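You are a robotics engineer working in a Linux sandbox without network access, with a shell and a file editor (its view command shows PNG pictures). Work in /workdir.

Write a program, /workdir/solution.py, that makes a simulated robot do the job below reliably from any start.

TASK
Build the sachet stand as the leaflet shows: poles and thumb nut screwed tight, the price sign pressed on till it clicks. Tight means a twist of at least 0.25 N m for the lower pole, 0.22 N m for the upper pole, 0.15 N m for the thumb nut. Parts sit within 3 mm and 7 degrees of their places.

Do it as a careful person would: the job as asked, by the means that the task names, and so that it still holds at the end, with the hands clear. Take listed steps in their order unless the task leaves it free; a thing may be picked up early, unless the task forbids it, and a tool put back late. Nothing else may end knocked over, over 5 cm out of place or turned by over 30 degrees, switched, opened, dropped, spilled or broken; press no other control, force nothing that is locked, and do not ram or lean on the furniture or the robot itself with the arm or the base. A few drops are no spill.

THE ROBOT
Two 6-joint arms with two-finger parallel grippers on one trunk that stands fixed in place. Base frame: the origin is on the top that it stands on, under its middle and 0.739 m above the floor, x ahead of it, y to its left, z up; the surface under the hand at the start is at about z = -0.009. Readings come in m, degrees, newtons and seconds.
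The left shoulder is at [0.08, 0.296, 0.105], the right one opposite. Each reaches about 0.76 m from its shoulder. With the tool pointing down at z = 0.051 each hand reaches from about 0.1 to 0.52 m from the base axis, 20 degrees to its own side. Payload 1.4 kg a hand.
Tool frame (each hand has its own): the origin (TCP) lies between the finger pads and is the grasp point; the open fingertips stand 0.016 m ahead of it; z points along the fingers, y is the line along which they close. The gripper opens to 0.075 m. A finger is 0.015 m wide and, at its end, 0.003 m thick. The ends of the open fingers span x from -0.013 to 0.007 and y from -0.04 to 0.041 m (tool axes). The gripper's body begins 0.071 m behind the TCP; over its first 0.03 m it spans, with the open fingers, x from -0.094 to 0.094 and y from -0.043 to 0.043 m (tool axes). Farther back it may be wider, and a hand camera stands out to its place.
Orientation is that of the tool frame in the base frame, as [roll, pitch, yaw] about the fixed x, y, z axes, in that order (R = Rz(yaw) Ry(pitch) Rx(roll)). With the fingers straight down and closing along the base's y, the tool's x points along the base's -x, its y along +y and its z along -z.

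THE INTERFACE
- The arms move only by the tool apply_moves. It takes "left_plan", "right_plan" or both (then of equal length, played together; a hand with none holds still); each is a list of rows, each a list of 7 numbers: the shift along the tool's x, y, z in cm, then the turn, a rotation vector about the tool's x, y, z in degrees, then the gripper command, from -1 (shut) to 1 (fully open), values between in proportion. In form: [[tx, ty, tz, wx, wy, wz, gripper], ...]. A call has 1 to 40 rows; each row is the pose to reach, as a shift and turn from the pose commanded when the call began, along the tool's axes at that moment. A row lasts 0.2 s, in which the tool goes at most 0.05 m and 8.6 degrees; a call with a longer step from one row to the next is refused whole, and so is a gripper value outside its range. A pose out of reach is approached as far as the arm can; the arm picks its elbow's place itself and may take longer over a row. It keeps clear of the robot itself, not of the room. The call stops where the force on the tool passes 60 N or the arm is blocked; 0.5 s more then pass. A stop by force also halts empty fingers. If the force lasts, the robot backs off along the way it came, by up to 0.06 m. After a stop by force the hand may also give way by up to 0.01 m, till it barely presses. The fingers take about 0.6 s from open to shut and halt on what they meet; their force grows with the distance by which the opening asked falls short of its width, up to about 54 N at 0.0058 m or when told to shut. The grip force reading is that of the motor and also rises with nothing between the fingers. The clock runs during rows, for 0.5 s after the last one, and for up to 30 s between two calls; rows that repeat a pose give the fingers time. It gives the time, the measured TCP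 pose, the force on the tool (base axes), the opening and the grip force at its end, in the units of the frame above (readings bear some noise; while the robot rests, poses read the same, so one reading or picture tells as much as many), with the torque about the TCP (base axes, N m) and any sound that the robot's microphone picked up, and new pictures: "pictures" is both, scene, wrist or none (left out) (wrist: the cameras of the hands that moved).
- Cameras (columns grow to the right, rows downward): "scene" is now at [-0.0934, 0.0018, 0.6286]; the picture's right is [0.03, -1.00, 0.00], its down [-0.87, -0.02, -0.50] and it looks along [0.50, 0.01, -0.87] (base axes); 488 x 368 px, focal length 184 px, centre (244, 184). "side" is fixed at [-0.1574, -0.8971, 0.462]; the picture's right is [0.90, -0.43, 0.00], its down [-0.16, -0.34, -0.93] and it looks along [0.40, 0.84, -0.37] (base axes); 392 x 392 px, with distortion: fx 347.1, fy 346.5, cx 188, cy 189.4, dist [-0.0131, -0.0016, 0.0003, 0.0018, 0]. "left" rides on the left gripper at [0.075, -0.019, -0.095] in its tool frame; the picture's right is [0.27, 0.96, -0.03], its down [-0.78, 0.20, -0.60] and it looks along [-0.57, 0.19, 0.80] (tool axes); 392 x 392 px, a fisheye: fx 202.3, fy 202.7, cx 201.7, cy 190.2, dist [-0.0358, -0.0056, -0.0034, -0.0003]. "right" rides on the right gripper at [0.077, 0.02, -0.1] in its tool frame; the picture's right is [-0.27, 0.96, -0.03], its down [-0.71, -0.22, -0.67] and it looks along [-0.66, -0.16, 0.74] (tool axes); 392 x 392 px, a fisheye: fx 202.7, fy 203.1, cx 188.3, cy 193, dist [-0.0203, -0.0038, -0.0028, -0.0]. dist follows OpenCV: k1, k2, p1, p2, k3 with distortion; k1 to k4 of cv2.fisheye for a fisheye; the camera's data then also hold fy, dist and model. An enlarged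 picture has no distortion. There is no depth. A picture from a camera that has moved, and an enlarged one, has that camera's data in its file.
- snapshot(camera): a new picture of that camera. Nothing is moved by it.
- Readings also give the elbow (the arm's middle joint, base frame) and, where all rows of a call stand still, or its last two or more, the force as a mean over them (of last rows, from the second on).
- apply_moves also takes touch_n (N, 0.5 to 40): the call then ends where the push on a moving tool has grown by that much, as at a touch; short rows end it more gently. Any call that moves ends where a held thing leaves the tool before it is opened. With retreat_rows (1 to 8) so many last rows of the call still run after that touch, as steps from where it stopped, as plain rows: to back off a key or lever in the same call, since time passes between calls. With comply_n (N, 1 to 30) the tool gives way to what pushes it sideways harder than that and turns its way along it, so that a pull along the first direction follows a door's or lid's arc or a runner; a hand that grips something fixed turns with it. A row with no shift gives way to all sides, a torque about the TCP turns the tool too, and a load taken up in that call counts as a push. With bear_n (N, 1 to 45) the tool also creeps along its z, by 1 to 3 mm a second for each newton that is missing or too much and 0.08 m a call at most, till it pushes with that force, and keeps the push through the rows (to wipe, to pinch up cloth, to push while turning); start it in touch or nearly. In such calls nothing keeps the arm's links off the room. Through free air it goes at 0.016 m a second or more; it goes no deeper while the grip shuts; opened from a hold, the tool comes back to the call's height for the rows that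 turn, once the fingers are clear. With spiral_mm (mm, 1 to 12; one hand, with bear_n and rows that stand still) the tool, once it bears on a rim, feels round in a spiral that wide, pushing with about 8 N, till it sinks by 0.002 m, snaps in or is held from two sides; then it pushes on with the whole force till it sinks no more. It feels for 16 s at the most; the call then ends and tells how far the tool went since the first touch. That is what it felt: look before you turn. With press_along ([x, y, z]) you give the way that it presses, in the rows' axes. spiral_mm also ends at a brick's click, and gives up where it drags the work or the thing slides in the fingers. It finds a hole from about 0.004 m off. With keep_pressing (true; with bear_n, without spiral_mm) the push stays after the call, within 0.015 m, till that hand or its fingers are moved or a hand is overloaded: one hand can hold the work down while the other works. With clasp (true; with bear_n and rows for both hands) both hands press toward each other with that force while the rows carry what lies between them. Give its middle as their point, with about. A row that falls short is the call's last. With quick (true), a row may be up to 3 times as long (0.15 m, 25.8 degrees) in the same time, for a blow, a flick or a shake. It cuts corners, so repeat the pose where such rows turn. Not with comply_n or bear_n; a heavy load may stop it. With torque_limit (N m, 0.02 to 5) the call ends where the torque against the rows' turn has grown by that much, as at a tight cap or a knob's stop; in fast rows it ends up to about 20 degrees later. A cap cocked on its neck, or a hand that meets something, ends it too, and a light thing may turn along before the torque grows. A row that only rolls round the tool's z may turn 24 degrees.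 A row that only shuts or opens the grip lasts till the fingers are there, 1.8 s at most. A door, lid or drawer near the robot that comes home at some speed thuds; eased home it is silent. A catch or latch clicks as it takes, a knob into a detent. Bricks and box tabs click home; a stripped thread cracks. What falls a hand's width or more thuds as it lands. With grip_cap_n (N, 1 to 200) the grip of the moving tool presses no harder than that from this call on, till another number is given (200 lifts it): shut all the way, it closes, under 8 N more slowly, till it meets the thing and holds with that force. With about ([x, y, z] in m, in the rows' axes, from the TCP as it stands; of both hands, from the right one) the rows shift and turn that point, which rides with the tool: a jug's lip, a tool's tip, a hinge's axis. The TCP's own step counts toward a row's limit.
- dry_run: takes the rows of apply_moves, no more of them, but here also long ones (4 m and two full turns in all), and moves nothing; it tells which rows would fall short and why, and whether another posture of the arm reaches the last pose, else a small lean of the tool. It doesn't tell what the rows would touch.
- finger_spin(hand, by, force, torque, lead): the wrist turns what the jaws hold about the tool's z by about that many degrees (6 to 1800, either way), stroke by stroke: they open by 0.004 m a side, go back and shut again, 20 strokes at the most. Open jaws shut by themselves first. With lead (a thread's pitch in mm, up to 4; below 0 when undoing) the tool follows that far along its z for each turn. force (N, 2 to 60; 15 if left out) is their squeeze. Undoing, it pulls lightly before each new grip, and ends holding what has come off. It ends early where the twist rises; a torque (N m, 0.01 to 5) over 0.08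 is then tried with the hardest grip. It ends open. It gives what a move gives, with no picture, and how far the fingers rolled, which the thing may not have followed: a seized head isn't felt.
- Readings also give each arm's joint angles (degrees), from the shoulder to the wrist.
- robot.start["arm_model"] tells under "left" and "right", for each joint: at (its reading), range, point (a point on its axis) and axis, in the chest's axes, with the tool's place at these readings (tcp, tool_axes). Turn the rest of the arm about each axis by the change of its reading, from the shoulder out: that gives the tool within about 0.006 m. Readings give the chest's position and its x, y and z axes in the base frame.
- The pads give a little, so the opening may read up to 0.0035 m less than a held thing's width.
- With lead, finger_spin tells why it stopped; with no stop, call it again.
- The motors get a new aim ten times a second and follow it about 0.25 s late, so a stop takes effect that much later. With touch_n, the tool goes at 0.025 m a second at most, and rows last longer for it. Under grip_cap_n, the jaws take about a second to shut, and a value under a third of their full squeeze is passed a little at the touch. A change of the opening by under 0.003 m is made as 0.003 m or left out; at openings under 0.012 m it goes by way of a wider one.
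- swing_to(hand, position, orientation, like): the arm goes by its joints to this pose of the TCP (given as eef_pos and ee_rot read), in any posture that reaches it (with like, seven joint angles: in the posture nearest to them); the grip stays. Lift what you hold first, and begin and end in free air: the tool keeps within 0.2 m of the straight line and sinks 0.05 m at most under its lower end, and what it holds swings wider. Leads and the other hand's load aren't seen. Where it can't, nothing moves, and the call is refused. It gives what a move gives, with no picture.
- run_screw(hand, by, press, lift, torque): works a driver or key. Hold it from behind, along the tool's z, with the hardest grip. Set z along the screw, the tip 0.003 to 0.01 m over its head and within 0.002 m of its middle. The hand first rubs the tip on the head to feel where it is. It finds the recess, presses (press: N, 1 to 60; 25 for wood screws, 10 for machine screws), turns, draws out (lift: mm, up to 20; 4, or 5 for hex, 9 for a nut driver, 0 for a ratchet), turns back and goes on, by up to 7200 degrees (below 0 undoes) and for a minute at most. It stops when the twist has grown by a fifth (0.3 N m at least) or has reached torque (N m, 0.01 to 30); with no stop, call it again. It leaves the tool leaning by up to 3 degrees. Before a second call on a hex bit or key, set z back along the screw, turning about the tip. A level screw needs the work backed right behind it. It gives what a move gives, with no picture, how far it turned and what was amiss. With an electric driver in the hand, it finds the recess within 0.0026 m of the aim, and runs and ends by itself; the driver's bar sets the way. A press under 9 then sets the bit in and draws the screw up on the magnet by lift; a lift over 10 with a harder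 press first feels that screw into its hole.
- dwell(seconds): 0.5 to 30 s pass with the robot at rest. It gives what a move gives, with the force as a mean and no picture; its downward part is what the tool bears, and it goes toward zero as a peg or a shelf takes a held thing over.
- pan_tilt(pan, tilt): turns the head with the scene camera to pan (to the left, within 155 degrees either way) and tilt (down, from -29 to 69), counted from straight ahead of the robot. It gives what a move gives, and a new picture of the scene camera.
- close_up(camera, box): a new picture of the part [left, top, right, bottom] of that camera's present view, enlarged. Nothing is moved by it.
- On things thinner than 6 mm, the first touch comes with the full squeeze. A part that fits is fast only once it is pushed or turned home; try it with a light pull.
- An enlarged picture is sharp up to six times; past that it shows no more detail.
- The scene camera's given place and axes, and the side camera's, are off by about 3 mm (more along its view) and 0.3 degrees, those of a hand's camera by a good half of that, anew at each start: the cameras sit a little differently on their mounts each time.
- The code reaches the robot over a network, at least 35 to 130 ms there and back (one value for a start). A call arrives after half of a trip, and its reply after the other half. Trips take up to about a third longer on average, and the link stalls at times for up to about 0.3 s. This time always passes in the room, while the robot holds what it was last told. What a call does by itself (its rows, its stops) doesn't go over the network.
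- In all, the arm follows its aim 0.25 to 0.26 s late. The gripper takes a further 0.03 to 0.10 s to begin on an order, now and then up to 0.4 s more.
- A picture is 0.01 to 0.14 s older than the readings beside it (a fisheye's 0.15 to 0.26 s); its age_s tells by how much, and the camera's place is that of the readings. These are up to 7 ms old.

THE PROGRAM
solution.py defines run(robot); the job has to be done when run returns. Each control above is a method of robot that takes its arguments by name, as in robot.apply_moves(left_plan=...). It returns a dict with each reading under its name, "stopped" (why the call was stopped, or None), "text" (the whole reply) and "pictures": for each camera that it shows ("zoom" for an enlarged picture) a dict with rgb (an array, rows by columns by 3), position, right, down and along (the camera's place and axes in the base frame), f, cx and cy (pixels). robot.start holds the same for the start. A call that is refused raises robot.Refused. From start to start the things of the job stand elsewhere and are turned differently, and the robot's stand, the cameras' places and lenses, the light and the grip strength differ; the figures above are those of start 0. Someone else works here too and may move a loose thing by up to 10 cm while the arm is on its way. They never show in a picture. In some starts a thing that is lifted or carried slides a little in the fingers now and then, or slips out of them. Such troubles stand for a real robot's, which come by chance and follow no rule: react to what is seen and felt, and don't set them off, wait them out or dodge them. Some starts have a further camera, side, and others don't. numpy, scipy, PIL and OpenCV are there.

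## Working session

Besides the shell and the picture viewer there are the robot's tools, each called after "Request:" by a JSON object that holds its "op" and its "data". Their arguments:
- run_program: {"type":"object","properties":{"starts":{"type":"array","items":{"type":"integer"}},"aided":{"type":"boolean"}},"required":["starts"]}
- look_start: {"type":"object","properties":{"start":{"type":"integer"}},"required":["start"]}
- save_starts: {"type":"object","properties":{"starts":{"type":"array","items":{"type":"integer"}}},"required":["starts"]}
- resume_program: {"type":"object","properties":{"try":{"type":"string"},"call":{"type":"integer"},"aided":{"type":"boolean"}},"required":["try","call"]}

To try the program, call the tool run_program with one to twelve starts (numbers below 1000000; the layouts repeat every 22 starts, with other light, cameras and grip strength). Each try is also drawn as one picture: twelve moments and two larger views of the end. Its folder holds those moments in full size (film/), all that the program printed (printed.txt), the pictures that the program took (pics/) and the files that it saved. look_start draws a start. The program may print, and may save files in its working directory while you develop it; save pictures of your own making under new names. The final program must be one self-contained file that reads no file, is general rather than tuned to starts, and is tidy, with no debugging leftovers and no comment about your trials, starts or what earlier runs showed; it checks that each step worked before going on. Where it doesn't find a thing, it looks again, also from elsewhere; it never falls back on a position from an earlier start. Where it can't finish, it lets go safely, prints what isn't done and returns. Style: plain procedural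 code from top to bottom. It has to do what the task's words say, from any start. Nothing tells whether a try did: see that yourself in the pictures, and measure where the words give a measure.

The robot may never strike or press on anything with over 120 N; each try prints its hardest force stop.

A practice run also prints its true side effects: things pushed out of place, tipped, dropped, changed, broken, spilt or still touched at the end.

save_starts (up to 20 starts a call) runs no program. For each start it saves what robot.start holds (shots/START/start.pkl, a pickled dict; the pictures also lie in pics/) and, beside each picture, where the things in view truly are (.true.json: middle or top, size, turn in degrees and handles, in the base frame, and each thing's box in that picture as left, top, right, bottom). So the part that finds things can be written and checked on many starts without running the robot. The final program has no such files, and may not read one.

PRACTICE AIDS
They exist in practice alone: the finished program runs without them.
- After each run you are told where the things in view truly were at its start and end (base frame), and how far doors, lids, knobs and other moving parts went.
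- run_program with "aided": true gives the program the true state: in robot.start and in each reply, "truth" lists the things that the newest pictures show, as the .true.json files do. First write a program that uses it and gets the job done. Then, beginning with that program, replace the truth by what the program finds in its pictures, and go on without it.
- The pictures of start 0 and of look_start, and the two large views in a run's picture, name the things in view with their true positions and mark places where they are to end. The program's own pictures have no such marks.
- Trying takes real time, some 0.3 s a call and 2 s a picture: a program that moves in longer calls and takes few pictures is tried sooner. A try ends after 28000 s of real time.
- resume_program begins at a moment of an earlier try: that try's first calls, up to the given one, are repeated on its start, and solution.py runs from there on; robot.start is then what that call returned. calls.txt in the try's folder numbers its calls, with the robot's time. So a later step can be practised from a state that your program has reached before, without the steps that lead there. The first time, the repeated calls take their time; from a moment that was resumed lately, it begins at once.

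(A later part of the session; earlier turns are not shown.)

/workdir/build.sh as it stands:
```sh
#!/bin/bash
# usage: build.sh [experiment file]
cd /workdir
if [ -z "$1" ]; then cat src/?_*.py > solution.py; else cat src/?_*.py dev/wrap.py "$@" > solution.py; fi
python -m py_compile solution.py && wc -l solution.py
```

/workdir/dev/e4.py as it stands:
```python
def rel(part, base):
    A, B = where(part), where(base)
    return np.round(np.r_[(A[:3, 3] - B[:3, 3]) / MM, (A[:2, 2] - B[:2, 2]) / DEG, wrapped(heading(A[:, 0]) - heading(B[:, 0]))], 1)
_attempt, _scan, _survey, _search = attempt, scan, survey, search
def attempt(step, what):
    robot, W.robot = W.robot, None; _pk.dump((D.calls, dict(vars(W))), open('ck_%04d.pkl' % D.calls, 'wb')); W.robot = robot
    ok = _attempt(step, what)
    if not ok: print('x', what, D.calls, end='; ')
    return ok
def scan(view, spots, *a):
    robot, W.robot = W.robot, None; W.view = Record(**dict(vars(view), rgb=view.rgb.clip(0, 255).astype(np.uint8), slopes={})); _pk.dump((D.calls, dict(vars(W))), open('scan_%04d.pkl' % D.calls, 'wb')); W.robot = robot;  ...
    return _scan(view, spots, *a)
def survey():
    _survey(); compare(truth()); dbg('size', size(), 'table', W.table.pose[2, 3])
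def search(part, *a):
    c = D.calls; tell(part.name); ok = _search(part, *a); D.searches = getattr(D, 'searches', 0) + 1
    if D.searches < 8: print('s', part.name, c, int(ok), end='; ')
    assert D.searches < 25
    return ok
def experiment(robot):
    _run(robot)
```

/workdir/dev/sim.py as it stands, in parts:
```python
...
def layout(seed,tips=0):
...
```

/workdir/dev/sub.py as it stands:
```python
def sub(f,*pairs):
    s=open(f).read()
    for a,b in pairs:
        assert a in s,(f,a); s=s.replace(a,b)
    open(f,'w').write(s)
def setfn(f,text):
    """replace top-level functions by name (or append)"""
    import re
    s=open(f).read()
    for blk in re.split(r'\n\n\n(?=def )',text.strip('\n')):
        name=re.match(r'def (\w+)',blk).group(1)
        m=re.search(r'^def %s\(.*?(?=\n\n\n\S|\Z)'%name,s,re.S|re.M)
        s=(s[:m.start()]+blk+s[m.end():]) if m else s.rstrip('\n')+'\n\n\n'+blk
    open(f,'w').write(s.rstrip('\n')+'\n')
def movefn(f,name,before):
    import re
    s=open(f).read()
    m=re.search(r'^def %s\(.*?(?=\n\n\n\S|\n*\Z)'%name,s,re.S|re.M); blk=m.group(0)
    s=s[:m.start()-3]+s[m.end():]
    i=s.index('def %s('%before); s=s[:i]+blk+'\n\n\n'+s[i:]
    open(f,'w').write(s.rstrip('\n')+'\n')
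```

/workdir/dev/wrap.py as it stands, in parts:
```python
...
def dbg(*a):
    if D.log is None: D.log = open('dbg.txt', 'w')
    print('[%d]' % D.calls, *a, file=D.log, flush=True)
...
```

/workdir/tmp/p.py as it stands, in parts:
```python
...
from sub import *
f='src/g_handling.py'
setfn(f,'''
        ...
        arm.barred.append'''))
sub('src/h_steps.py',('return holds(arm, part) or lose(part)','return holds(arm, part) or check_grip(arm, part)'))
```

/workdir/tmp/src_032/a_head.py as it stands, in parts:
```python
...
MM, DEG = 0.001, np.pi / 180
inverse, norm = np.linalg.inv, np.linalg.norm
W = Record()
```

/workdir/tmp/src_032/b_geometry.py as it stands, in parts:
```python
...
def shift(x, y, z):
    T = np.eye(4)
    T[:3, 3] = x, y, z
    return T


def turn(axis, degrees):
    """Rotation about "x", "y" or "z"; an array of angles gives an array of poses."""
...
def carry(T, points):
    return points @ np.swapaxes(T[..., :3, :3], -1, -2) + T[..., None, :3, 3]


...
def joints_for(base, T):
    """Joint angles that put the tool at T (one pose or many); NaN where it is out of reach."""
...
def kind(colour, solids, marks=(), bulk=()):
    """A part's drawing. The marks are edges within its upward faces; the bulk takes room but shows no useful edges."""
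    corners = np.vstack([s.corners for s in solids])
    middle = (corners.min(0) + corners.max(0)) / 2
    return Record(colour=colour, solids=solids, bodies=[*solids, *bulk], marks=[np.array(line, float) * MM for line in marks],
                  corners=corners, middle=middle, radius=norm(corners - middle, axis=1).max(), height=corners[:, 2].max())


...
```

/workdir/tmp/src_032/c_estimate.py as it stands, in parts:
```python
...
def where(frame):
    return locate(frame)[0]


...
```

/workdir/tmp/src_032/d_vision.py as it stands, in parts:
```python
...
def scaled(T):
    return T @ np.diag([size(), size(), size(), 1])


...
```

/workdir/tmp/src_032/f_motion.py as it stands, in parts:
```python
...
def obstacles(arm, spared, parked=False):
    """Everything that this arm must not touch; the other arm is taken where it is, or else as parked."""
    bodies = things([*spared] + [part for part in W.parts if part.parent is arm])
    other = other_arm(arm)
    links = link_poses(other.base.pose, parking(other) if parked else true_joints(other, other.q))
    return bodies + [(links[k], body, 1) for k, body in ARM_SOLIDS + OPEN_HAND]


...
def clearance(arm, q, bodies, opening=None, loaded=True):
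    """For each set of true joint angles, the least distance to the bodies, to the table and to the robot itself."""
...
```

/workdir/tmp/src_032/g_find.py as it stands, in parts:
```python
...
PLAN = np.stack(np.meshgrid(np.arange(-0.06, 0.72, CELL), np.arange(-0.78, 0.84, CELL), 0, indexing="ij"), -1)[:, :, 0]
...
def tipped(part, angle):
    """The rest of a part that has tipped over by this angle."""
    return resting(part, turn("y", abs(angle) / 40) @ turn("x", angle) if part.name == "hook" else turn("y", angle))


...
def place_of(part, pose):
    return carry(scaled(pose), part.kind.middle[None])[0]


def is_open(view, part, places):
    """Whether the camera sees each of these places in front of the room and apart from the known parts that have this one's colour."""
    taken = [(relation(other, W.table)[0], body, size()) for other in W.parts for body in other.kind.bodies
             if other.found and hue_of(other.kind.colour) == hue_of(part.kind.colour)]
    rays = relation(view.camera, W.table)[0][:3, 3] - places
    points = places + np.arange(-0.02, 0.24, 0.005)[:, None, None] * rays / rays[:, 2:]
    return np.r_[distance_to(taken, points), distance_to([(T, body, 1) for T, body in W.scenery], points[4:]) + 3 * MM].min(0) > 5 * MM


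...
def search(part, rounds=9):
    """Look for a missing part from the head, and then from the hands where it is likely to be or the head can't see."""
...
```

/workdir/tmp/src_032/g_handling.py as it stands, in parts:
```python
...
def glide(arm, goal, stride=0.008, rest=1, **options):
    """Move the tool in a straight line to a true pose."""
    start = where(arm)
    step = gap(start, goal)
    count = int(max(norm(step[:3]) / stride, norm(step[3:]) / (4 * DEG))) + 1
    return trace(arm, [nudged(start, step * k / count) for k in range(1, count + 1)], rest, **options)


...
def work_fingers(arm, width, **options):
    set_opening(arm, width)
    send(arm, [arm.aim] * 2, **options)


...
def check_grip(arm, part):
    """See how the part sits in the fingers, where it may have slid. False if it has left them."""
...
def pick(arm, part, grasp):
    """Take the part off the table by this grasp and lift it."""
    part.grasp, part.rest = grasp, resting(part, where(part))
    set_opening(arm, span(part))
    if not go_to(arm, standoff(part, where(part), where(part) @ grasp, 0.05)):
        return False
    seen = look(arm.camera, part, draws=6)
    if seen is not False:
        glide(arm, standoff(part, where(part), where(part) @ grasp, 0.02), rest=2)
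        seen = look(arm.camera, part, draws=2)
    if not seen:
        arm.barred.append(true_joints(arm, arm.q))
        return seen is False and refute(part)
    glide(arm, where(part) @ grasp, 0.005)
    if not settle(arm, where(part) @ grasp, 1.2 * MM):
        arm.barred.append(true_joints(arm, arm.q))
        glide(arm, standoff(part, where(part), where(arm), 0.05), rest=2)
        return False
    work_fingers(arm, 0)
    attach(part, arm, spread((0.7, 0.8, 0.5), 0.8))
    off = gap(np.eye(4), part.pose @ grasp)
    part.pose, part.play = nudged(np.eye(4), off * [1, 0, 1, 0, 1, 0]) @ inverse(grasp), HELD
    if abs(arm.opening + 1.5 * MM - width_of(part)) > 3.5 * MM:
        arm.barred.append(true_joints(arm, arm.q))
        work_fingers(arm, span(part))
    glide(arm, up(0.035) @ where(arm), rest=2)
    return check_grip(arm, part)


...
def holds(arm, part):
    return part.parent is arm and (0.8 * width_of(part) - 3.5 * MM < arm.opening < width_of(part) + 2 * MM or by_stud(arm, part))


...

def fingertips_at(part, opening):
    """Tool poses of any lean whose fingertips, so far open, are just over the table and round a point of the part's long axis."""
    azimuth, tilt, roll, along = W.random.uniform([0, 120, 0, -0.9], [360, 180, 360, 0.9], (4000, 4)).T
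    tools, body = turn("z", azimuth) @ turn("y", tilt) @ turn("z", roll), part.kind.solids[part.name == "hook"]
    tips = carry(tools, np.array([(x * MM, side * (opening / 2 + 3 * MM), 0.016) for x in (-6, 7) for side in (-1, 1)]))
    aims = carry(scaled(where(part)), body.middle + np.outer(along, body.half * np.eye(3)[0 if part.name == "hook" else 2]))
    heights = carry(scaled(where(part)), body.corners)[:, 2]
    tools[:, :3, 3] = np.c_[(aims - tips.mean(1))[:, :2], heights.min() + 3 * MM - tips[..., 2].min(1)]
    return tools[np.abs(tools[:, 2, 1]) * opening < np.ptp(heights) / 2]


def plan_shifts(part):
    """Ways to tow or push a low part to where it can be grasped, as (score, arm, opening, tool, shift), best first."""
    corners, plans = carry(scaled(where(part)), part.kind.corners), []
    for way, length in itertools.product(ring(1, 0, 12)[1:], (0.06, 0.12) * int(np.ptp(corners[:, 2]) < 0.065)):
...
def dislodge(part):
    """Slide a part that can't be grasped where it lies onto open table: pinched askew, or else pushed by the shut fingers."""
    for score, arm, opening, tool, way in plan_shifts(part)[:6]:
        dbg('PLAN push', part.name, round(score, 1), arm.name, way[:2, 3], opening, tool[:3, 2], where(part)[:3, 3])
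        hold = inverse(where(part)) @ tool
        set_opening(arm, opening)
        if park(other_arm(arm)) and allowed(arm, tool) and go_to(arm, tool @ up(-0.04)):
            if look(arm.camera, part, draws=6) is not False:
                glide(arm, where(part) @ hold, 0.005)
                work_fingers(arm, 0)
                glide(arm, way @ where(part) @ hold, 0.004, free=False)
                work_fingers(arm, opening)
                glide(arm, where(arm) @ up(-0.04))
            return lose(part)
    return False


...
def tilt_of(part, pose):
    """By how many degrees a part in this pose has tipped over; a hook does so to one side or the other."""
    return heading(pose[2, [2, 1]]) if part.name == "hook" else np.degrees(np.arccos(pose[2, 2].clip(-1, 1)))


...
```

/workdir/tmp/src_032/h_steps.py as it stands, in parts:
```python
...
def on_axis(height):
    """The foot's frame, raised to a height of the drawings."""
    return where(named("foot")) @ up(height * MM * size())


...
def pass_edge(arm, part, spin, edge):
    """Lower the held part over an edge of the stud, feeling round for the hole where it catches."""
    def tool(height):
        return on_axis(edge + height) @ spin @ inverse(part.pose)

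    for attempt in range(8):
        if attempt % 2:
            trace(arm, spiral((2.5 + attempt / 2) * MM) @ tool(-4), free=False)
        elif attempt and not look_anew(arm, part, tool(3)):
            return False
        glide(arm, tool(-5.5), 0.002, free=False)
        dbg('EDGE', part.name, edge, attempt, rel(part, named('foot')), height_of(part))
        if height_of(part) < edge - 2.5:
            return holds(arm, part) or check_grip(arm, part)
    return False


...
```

View /workdir/tmp/a.png

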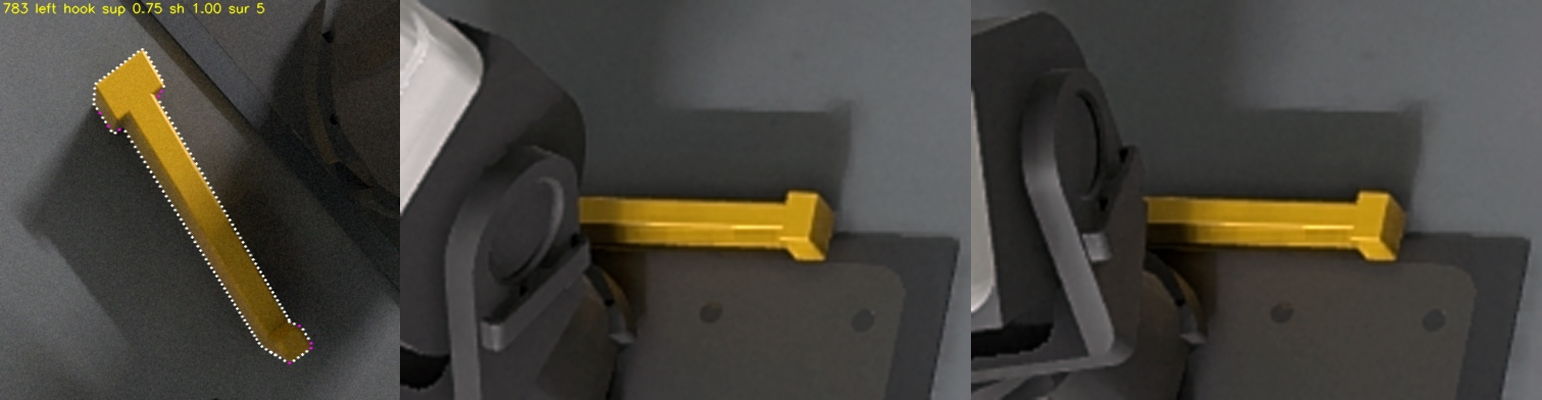

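```bash
cd /workdir && python - <<'E'
import sys; sys.path.insert(0,'dev')
from sub import *
setfn('src/g_handling.py','''def fingertips_at(part, opening):
    """Tool poses of any lean whose fingertips, so far open, lie low across the part's long axis, or round a standing hook's nub."""
    azimuth, tilt, roll, along = W.random.uniform([0, 115, 0, -0.7], [360, 180, 360, 0.7], (6000, 4)).T
    tools, pose, hook = turn("z", azimuth) @ turn("y", tilt) @ turn("z", roll), scaled(where(part)), part.name == "hook"
    body, axis = part.kind.solids[hook], np.eye(3)[0 if hook else 2]
    aims, heights = carry(pose, body.middle + np.outer(along, body.half * axis)), carry(pose, body.corners)[:, 2]
    aims[:, 2] = heights.min() + 3 * MM
    askew = np.abs(tools[:, :3, 1] @ pose[:3, :3] @ axis) * bool(opening) > 0.5
    if hook and tilt_of(part, pose) ** 2 < 100:
        aims[askew], askew = carry(pose, np.array([[66.75, 0, 19]]) * MM), False
    tips = carry(tools, np.array([(x * MM, side * (opening / 2 + 3 * MM), 0.016) for x in (-6, 7) for side in (-1, 1)]))
    tools[:, :3, 3] = aims - np.c_[0.012 * tools[:, :2, 2], tips[..., 2].min(1)]
    return tools[(np.abs(tools[:, 2, 1]) * opening < np.ptp(heights) / 5) > askew]
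''')
sub('src/g_handling.py',('''                work_fingers(arm, 0)
                glide(arm, way''','''                work_fingers(arm, 0, grip_cap_n=6)
                glide(arm, way'''),('''                work_fingers(arm, opening)
''','''                work_fingers(arm, opening, grip_cap_n=200)
'''))
sub('src/g_find.py',('W.scenery], points[4:])','W.scenery], points[8:])'))
E
cat > dev/why3.py <<'E'
import sys; sys.path.insert(0,'dev')
from sim import *
layout(3)
p=min([p for p in W.parts if p.found],key=lambda p:norm(place_of(p,where(p))[:2]-[.127,.279]))
for o in W.parts:
    if o is not p and o.name not in('foot',): o.found=False
for x,y,h in np.array(sys.argv[1:],float).reshape(-1,3):
  p.pose=shift(x,y,0)@turn('z',h)@tipped(p,0)
  t=time.time(); P=plan_shifts(p); print(x,y,h,'t %.1f'%(time.time()-t),len(P))
  for s,a,o,T,w in P[:4]: print('  ',round(s,1),a.name,round(o,3),w[:2,3],T[:3,3],T[:3,2].round(2),T[:3,1].round(2),(np.array(clearance(a,joints_for(a.base.pose,T),obstacles(a,[],True),o))*1e3).round().ravel())
E
python dev/why3.py .127 .279 76 .101 .26 92 .127 .279 256 .115 .3 90
```

```text
0.127 0.279 76.0 t 4.8 12
   4.7 left 0.025 [ 0.052 -0.03 ] [0.14  0.31  0.032] [-0.4   0.   -0.92] [-0.3   0.94  0.13] [ 5. 19.  5.]
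   4.4 left 0.025 [0.052 0.03 ] [0.142 0.313 0.03 ] [-0.59 -0.18 -0.79] [-0.32  0.95  0.03] [ 5. 19.  6.]
   4.3 left 0.025 [0.03  0.052] [0.14  0.311 0.032] [-0.44 -0.07 -0.9 ] [-0.35  0.93  0.09] [ 5. 19.  4.]
   4.1 left 0.025 [ 0.06 -0.  ] [0.138 0.31  0.032] [-0.25  0.03 -0.97] [-0.38  0.92  0.13] [ 4. 19.  2.]
0.101 0.26 92.0 t 2.1 0
0.127 0.279 256.0 t 4.6 13
   4.7 left 0.025 [ 0.052 -0.03 ] [0.124 0.246 0.031] [-0.43  0.09 -0.9 ] [0.07 1.   0.07] [ 4. 19.  6.]
   4.6 left 0.025 [0.052 0.03 ] [0.123 0.247 0.031] [-0.36  0.05 -0.93] [0.09 1.   0.02] [ 2. 19.  6.]
   4.6 left 0.025 [ 0.06 -0.  ] [0.123 0.248 0.031] [-0.31 -0.   -0.95] [ 0.19  0.98 -0.06] [ 2. 19.  3.]
   3.6 left 0.025 [ 0.03  -0.052] [0.124 0.249 0.032] [-0.39 -0.08 -0.92] [ 0.05  0.99 -0.11] [ 2. 19.  4.]
0.115 0.3 90.0 t 1.9 0
```

```bash
cd /workdir && cat > ev <<'E'
#!/bin/bash
# ev RUN : stops, sounds and searches of each try
for d in /workdir/runs/$1*; do echo -n "$(basename $d | cut -c10-): "; grep -E 'stopped|heard|SEARCH|STEP.*False|PLAN push|REFUSED' $d/dbg.txt | sed -E 's/^(\[[0-9]+\]).*(held thing left).*/\1left/; s/^(\[[0-9]+\]).*heard:? *([a-z ,]*).*/\1\2/; s/^(\[[0-9]+\]).*(stopped.{0,50}).*/\1\2/; s/ SEARCH /S:/; s/ STEP (.*) False/X:\1/; s/ PLAN push.*/push/' | cut -c1-70 | tr '\n' ' ' | cut -c1-${2:-500}; echo; done
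E
chmod +x ev; ./ev 032 | grep .; ./dv 032_start34 905 928 'EDGE|SEAT|HEIGHT|fit|MISS' 130 | tail -14; ./dv 032_start36 325 337 '' 130 | tail -14
```

```text
110: [59]S:sign [143]S:lower pole [1100]snap 
113: [57]S:hook [780]push [789]S:hook [884]X:6 [885]S:hook [979]X:6 [980]S:hook [1075]X:6 [1076]S:hook [1169]X:6 [1170]S:hook [1264]X:6 [1265]S:hook [1360]X:6 
34: [928]X:cover [1148]snap 
35: [1079]snap 
36: [337]X:upper pole [896]left [897]X:nut [899]S:nut [1046]left [1047]X:sign [1049]S:sign [1101]snap 
37: [1065]snap 
38: [63]S:hook [439]S:hub [496]S:nut [543] REFUSED swing_to it found no way there; nothing moved [1066]snap 
39: [917]left [920]S:sign [969]snap 
40: [60]S:hook [833]S:cover [1047]snap 
41: [58]S:hook [739]push [740]push [749]S:hook [1020]snap 
42: [728]push [738]S:hook [1043]snap 
43: [59]S:collar [172]S:lower pole [787]push [796]S:hook [1032]snap 
[908] fit right hook sup .80 sh .72 sur 4 mm [.1 .2 .4] deg [-2.1 -.2 -.2]
[909] fit scene cover sup .79 sh .96 sur 1 mm [-.1 0. 0.] deg [.1 -0. -.1]
[910] MISS .5 3
[911] fit right cover sup .71 sh 1.00 sur 10 mm [2.3 -.3 .2] deg [.1 4.5 -.3]
[913] fit right cover sup .67 sh 1.00 sur 18 mm [-1.8 .4 -.7] deg [.1 3.5 -.4]
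[919] fit right cover sup .73 sh .83 sur 22 mm [.3 1.3 5.3] deg [.2 0. -.3]
[920] fit scene upper pole sup .64 sh .34 sur 0 mm [0. -1. .2] deg [.4 3.9 6.9]
[921] fit scene hub sup .59 sh .89 sur 1 mm [.4 .1 .6] deg [-.4 -.3 .2]
[922] MISS .7 3
[923] fit right cover sup .73 sh .83 sur 6 mm [-0. -.6 2.5] deg [-.3 -.1 -.1]
[924] fit right upper pole sup .68 sh .45 sur 3 mm [-1.1 -.6 -.8] deg [-0. -0. .3]
[925] fit right hub sup .54 sh .82 sur 5 mm [-.8 -.8 .8] deg [-.2 -.5 0.]
[926] fit scene hub sup .59 sh .56 sur 1 mm [-.1 .3 .1] deg [-0. -0. -.1]
[928] fit right cover sup .69 sh .83 sur 2 mm [-0. -.4 1.5] deg [-0. -.1 -.1]
[328] mv l 39} t 704.6 [.3453,.0409,.1862] F [.4,-1.6,1.7] M [.03,.04,.0] w .0259 57.2
[329] mv l 5} t 706.2 [.345,.0402,.1852] F [-1.2,.4,4.4] M [.09,.09,-.02] w .0259 57.1
[329] EDGE upper pole 116 5 [-1.8 2.6 123.8 -.1 -.1 70.2] 115.21236801479183
[330] mv l 5} t 707.9 [.346,.0402,.186] F [-2.1,2.9,-3.1] M [.03,-.1,.0] w .0259 57.1
[331] fit left upper pole sup .84 sh .49 sur 0 mm [-.1 -.1 .4] deg [-0. 5.5 -1.7]
[332] fit left collar sup .89 sh .67 sur 1 mm [-.5 .3 -.1] deg [-.6 -1.9 .6]
[333] fit left lower pole sup .70 sh .76 sur 0 mm [-0. .1 .1] deg [-.2 -.5 .2]
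[334] mv l 5} t 710.0 [.3441,.0392,.1864] F [1.7,-1.6,2.2] M [.08,.04,.01] w .0259 57.1
[334] EDGE upper pole 116 6 [-2.5 2.4 124.1 .2 -.2 70.2] 115.49590640634759
[335] mv l 39} t 718.4 [.3443,.0393,.1859] F [-1.6,2.9,-.6] M [-.05,.05,-.05] w .0259 56.8
[336] mv l 4} t 719.8 [.3442,.039,.1855] F [-1.1,.6,3.6] M [.03,.17,-.06] w .0259 56.7
[336] EDGE upper pole 116 7 [-2. 2.4 123.2 0. -.1 70.3] 114.65007025815589
[337] mv l 10} t 722.5 [.345,.0427,.2034] F [-1.4,2.3,-4.3] M [-.06,-.01,-.02] w .0259 57.2
[337] STEP upper pole False
```

```bash
cd /workdir && ./dv 032_start36 300 365 'EDGE|THREAD|PLAN' 130; grep -h 'EDGE' runs/032*/dbg.txt runs/029*/dbg.txt | sed -E 's/^\[[0-9]+\] EDGE //; s/ \[.*//' | awk '{n=$NF; $NF=""; c[$0" "n]++} END{for(k in c) print k,c[k]}' | sort | awk '{n=$NF; a=$(NF-1); $NF=""; $(NF-1)=""; s[$0]=s[$0]" "n} END{for(k in s) print k":"s[k]}' | sort
```

```text
[313] EDGE upper pole 116 0 [-2.8 2.3 124.1 .2 -.1 70.1] 115.54004684769859
[315] EDGE upper pole 116 1 [-2.8 2. 123.4 .1 .1 70.2] 114.8048746254475
[320] EDGE upper pole 116 2 [-3. 1.9 124. .2 .2 70.2] 115.40230215656022
[322] EDGE upper pole 116 3 [-2.5 1.7 123.7 .2 -0. 70.] 115.15981572654866
[327] EDGE upper pole 116 4 [-2.2 2. 123.9 -.1 .3 70.4] 115.29833056353571
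[329] EDGE upper pole 116 5 [-1.8 2.6 123.8 -.1 -.1 70.2] 115.21236801479183
[334] EDGE upper pole 116 6 [-2.5 2.4 124.1 .2 -.2 70.2] 115.49590640634759
[336] EDGE upper pole 116 7 [-2. 2.4 123.2 0. -.1 70.3] 114.65007025815589
[351] EDGE upper pole 116 0 [-1.6 1.8 123.9 -.2 .2 69.2] 115.28302286487258
[353] EDGE upper pole 116 1 [-.1 -.5 123.8 -.4 .2 69.2] 115.11909012381449
[358] EDGE upper pole 116 2 [-2.9 -1.1 124. .1 .4 69.] 115.29868804249297
[360] EDGE upper pole 116 3 [.9 -.5 119.3 -.3 -0. 68.9] 110.96207956687934
[361] THREAD -1.0618053134364942
collar 32  : 22 5
collar 42  : 22
cover 210.6  : 20 9 1
cover 232.7  : 20
hub 210.6  : 21 10 2 2 2 2
hub 232.7  : 21
lower pole 42  : 21 11 4 3 1 1 1
nut 227  : 20
nut 232.7  : 20 5
sign 230  : 20
sign 232.7  : 20 10 1
upper pole 116  : 22 19 4 3 1 1 1 1
```

```bash
cd /workdir && cat > dev/edges.py <<'E'
import glob,re,sys,numpy as np,collections
np.set_printoptions(precision=1,suppress=True,linewidth=170)
S=collections.defaultdict(list)
for f in sorted(sum([glob.glob('runs/%s*/dbg.txt'%r) for r in sys.argv[1:]],[])):
    for l in open(f):
        m=re.search(r"apply_moves \{'(l|r).*\} t \S+ \[([-\d.]+), ([-\d.]+)",l)
        if m: u=np.array([float(m[2])-.06,float(m[3])-(.3 if m[1]=='l' else -.3)]); d=np.linalg.norm(u); u/=d
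        m=re.search(r'EDGE (.*) ([\d.]+) (\d) \[(.*)\] (\S+)',l)
        if m:
            v=np.array(m[4].split(),float); ok=float(m[5])<float(m[2])-2.5
            S[m[1],m[2],int(m[3])%2,ok].append([v[:2]@u,u[0]*v[1]-u[1]*v[0],d*100])
for k in sorted(S):
    a=np.array(S[k])
    if len(a)>3 and not k[3]: print(k,len(a),'mean',a.mean(0)[:2],'sd',a.std(0)[:2])
print(np.array(sorted(S['upper pole','116',0,False],key=lambda r:r[2])).T)
E
python dev/edges.py 026 029 032; ./dv 032_start36 302 313 'apply' 130
```

```text
('collar', '32', 0, False) 8 mean [-0.3 -0.2] sd [0.7 0.4]
('cover', '210.6', 0, False) 12 mean [0.2 0.2] sd [0.6 0.4]
('hub', '210.6', 0, False) 16 mean [1.1 0. ] sd [0.7 0.5]
('hub', '210.6', 1, False) 4 mean [ 1.6 -0.1] sd [0.7 0.5]
('lower pole', '42', 0, False) 26 mean [-1.1  0.2] sd [1.1 0.8]
('lower pole', '42', 1, False) 14 mean [ 0.  -0.1] sd [1.5 1.1]
('nut', '232.7', 0, False) 8 mean [-0.4  0.4] sd [0.6 0.8]
('sign', '232.7', 0, False) 16 mean [0.5 0.1] sd [0.4 0.5]
('upper pole', '116', 0, False) 31 mean [-1.7  0.1] sd [1.2 0.9]
('upper pole', '116', 1, False) 7 mean [-1. -0.] sd [2.6 0.4]
[[-2.2 -1.6 -3.6 -2.6 -0.4 -2.2 -2.4 -1.7 -1.9 -2.3 -2.  -0.7 -1.1 -3.5 -3.6 -3.  -2.4 -3.5 -0.  -3.3 -1.4 -2.3 -1.  -2.1 -1.2  0.8 -0.4 -0.7 -0.4  0.1 -1.3]
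 [ 0.2  1.4  0.3  0.2 -0.3  0.2  0.5  0.1  0.2  0.7  0.5  1.3  0.5 -0.6 -0.2 -0.   0.2  0.1  0.8  0.1 -2.8  0.1  1.5 -0.2 -0.4 -2.5  1.3  0.   0.3  1.2 -0.2]
 [28.4 28.4 33.4 33.5 34.2 35.4 35.7 35.7 36.1 37.  37.1 38.  38.2 38.5 38.5 38.5 38.6 38.6 38.6 38.6 38.7 38.9 39.  39.  39.  39.2 39.6 40.2 41.6 42.3 42.3]]
[302] mv l 16} t 663.1 [.3436,.0385,.2008] F [2.2,-1.4,-.7] M [-.01,.0,-.03] w .0259 57.5
[307] mv l 4} t 665.3 [.3429,.0377,.1913] F [1.6,-1.7,-.8] M [.03,.05,-.03] w .0259 57.0
[311] mv l 4} t 667.2 [.3445,.04,.1878] F [1.3,-.7,-.5] M [.06,.06,-.04] w .0259 56.9
[313] mv l 5} t 669.0 [.3434,.0389,.1863] F [.9,-2.3,2.6] M [.01,.13,-.04] w .0259 57.3
```

```bash
cd /workdir && python - <<'E'
import sys; sys.path.insert(0,'dev')
from sub import *
sub('src/h_steps.py',('''        return on_axis(edge + height) @ spin @ inverse(part.pose)

    for attempt in range(8):''','''        return shift(*lead, 0) @ on_axis(edge + height) @ spin @ inverse(part.pose)

    lead = np.zeros(2)
    for attempt in range(8):'''),
('''            return holds(arm, part) or check_grip(arm, part)
''','''            return holds(arm, part) or check_grip(arm, part)
        lead = np.clip(lead - (where(part) - on_axis(0))[:2, 3] / 2, -3 * MM, 3 * MM)
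'''))
E
./build.sh dev/e4.py; rm -rf runs/02[0-8]*/pics runs/02[0-8]*/film; du -sh runs
```

```text
2319 solution.py
14G	runs
```

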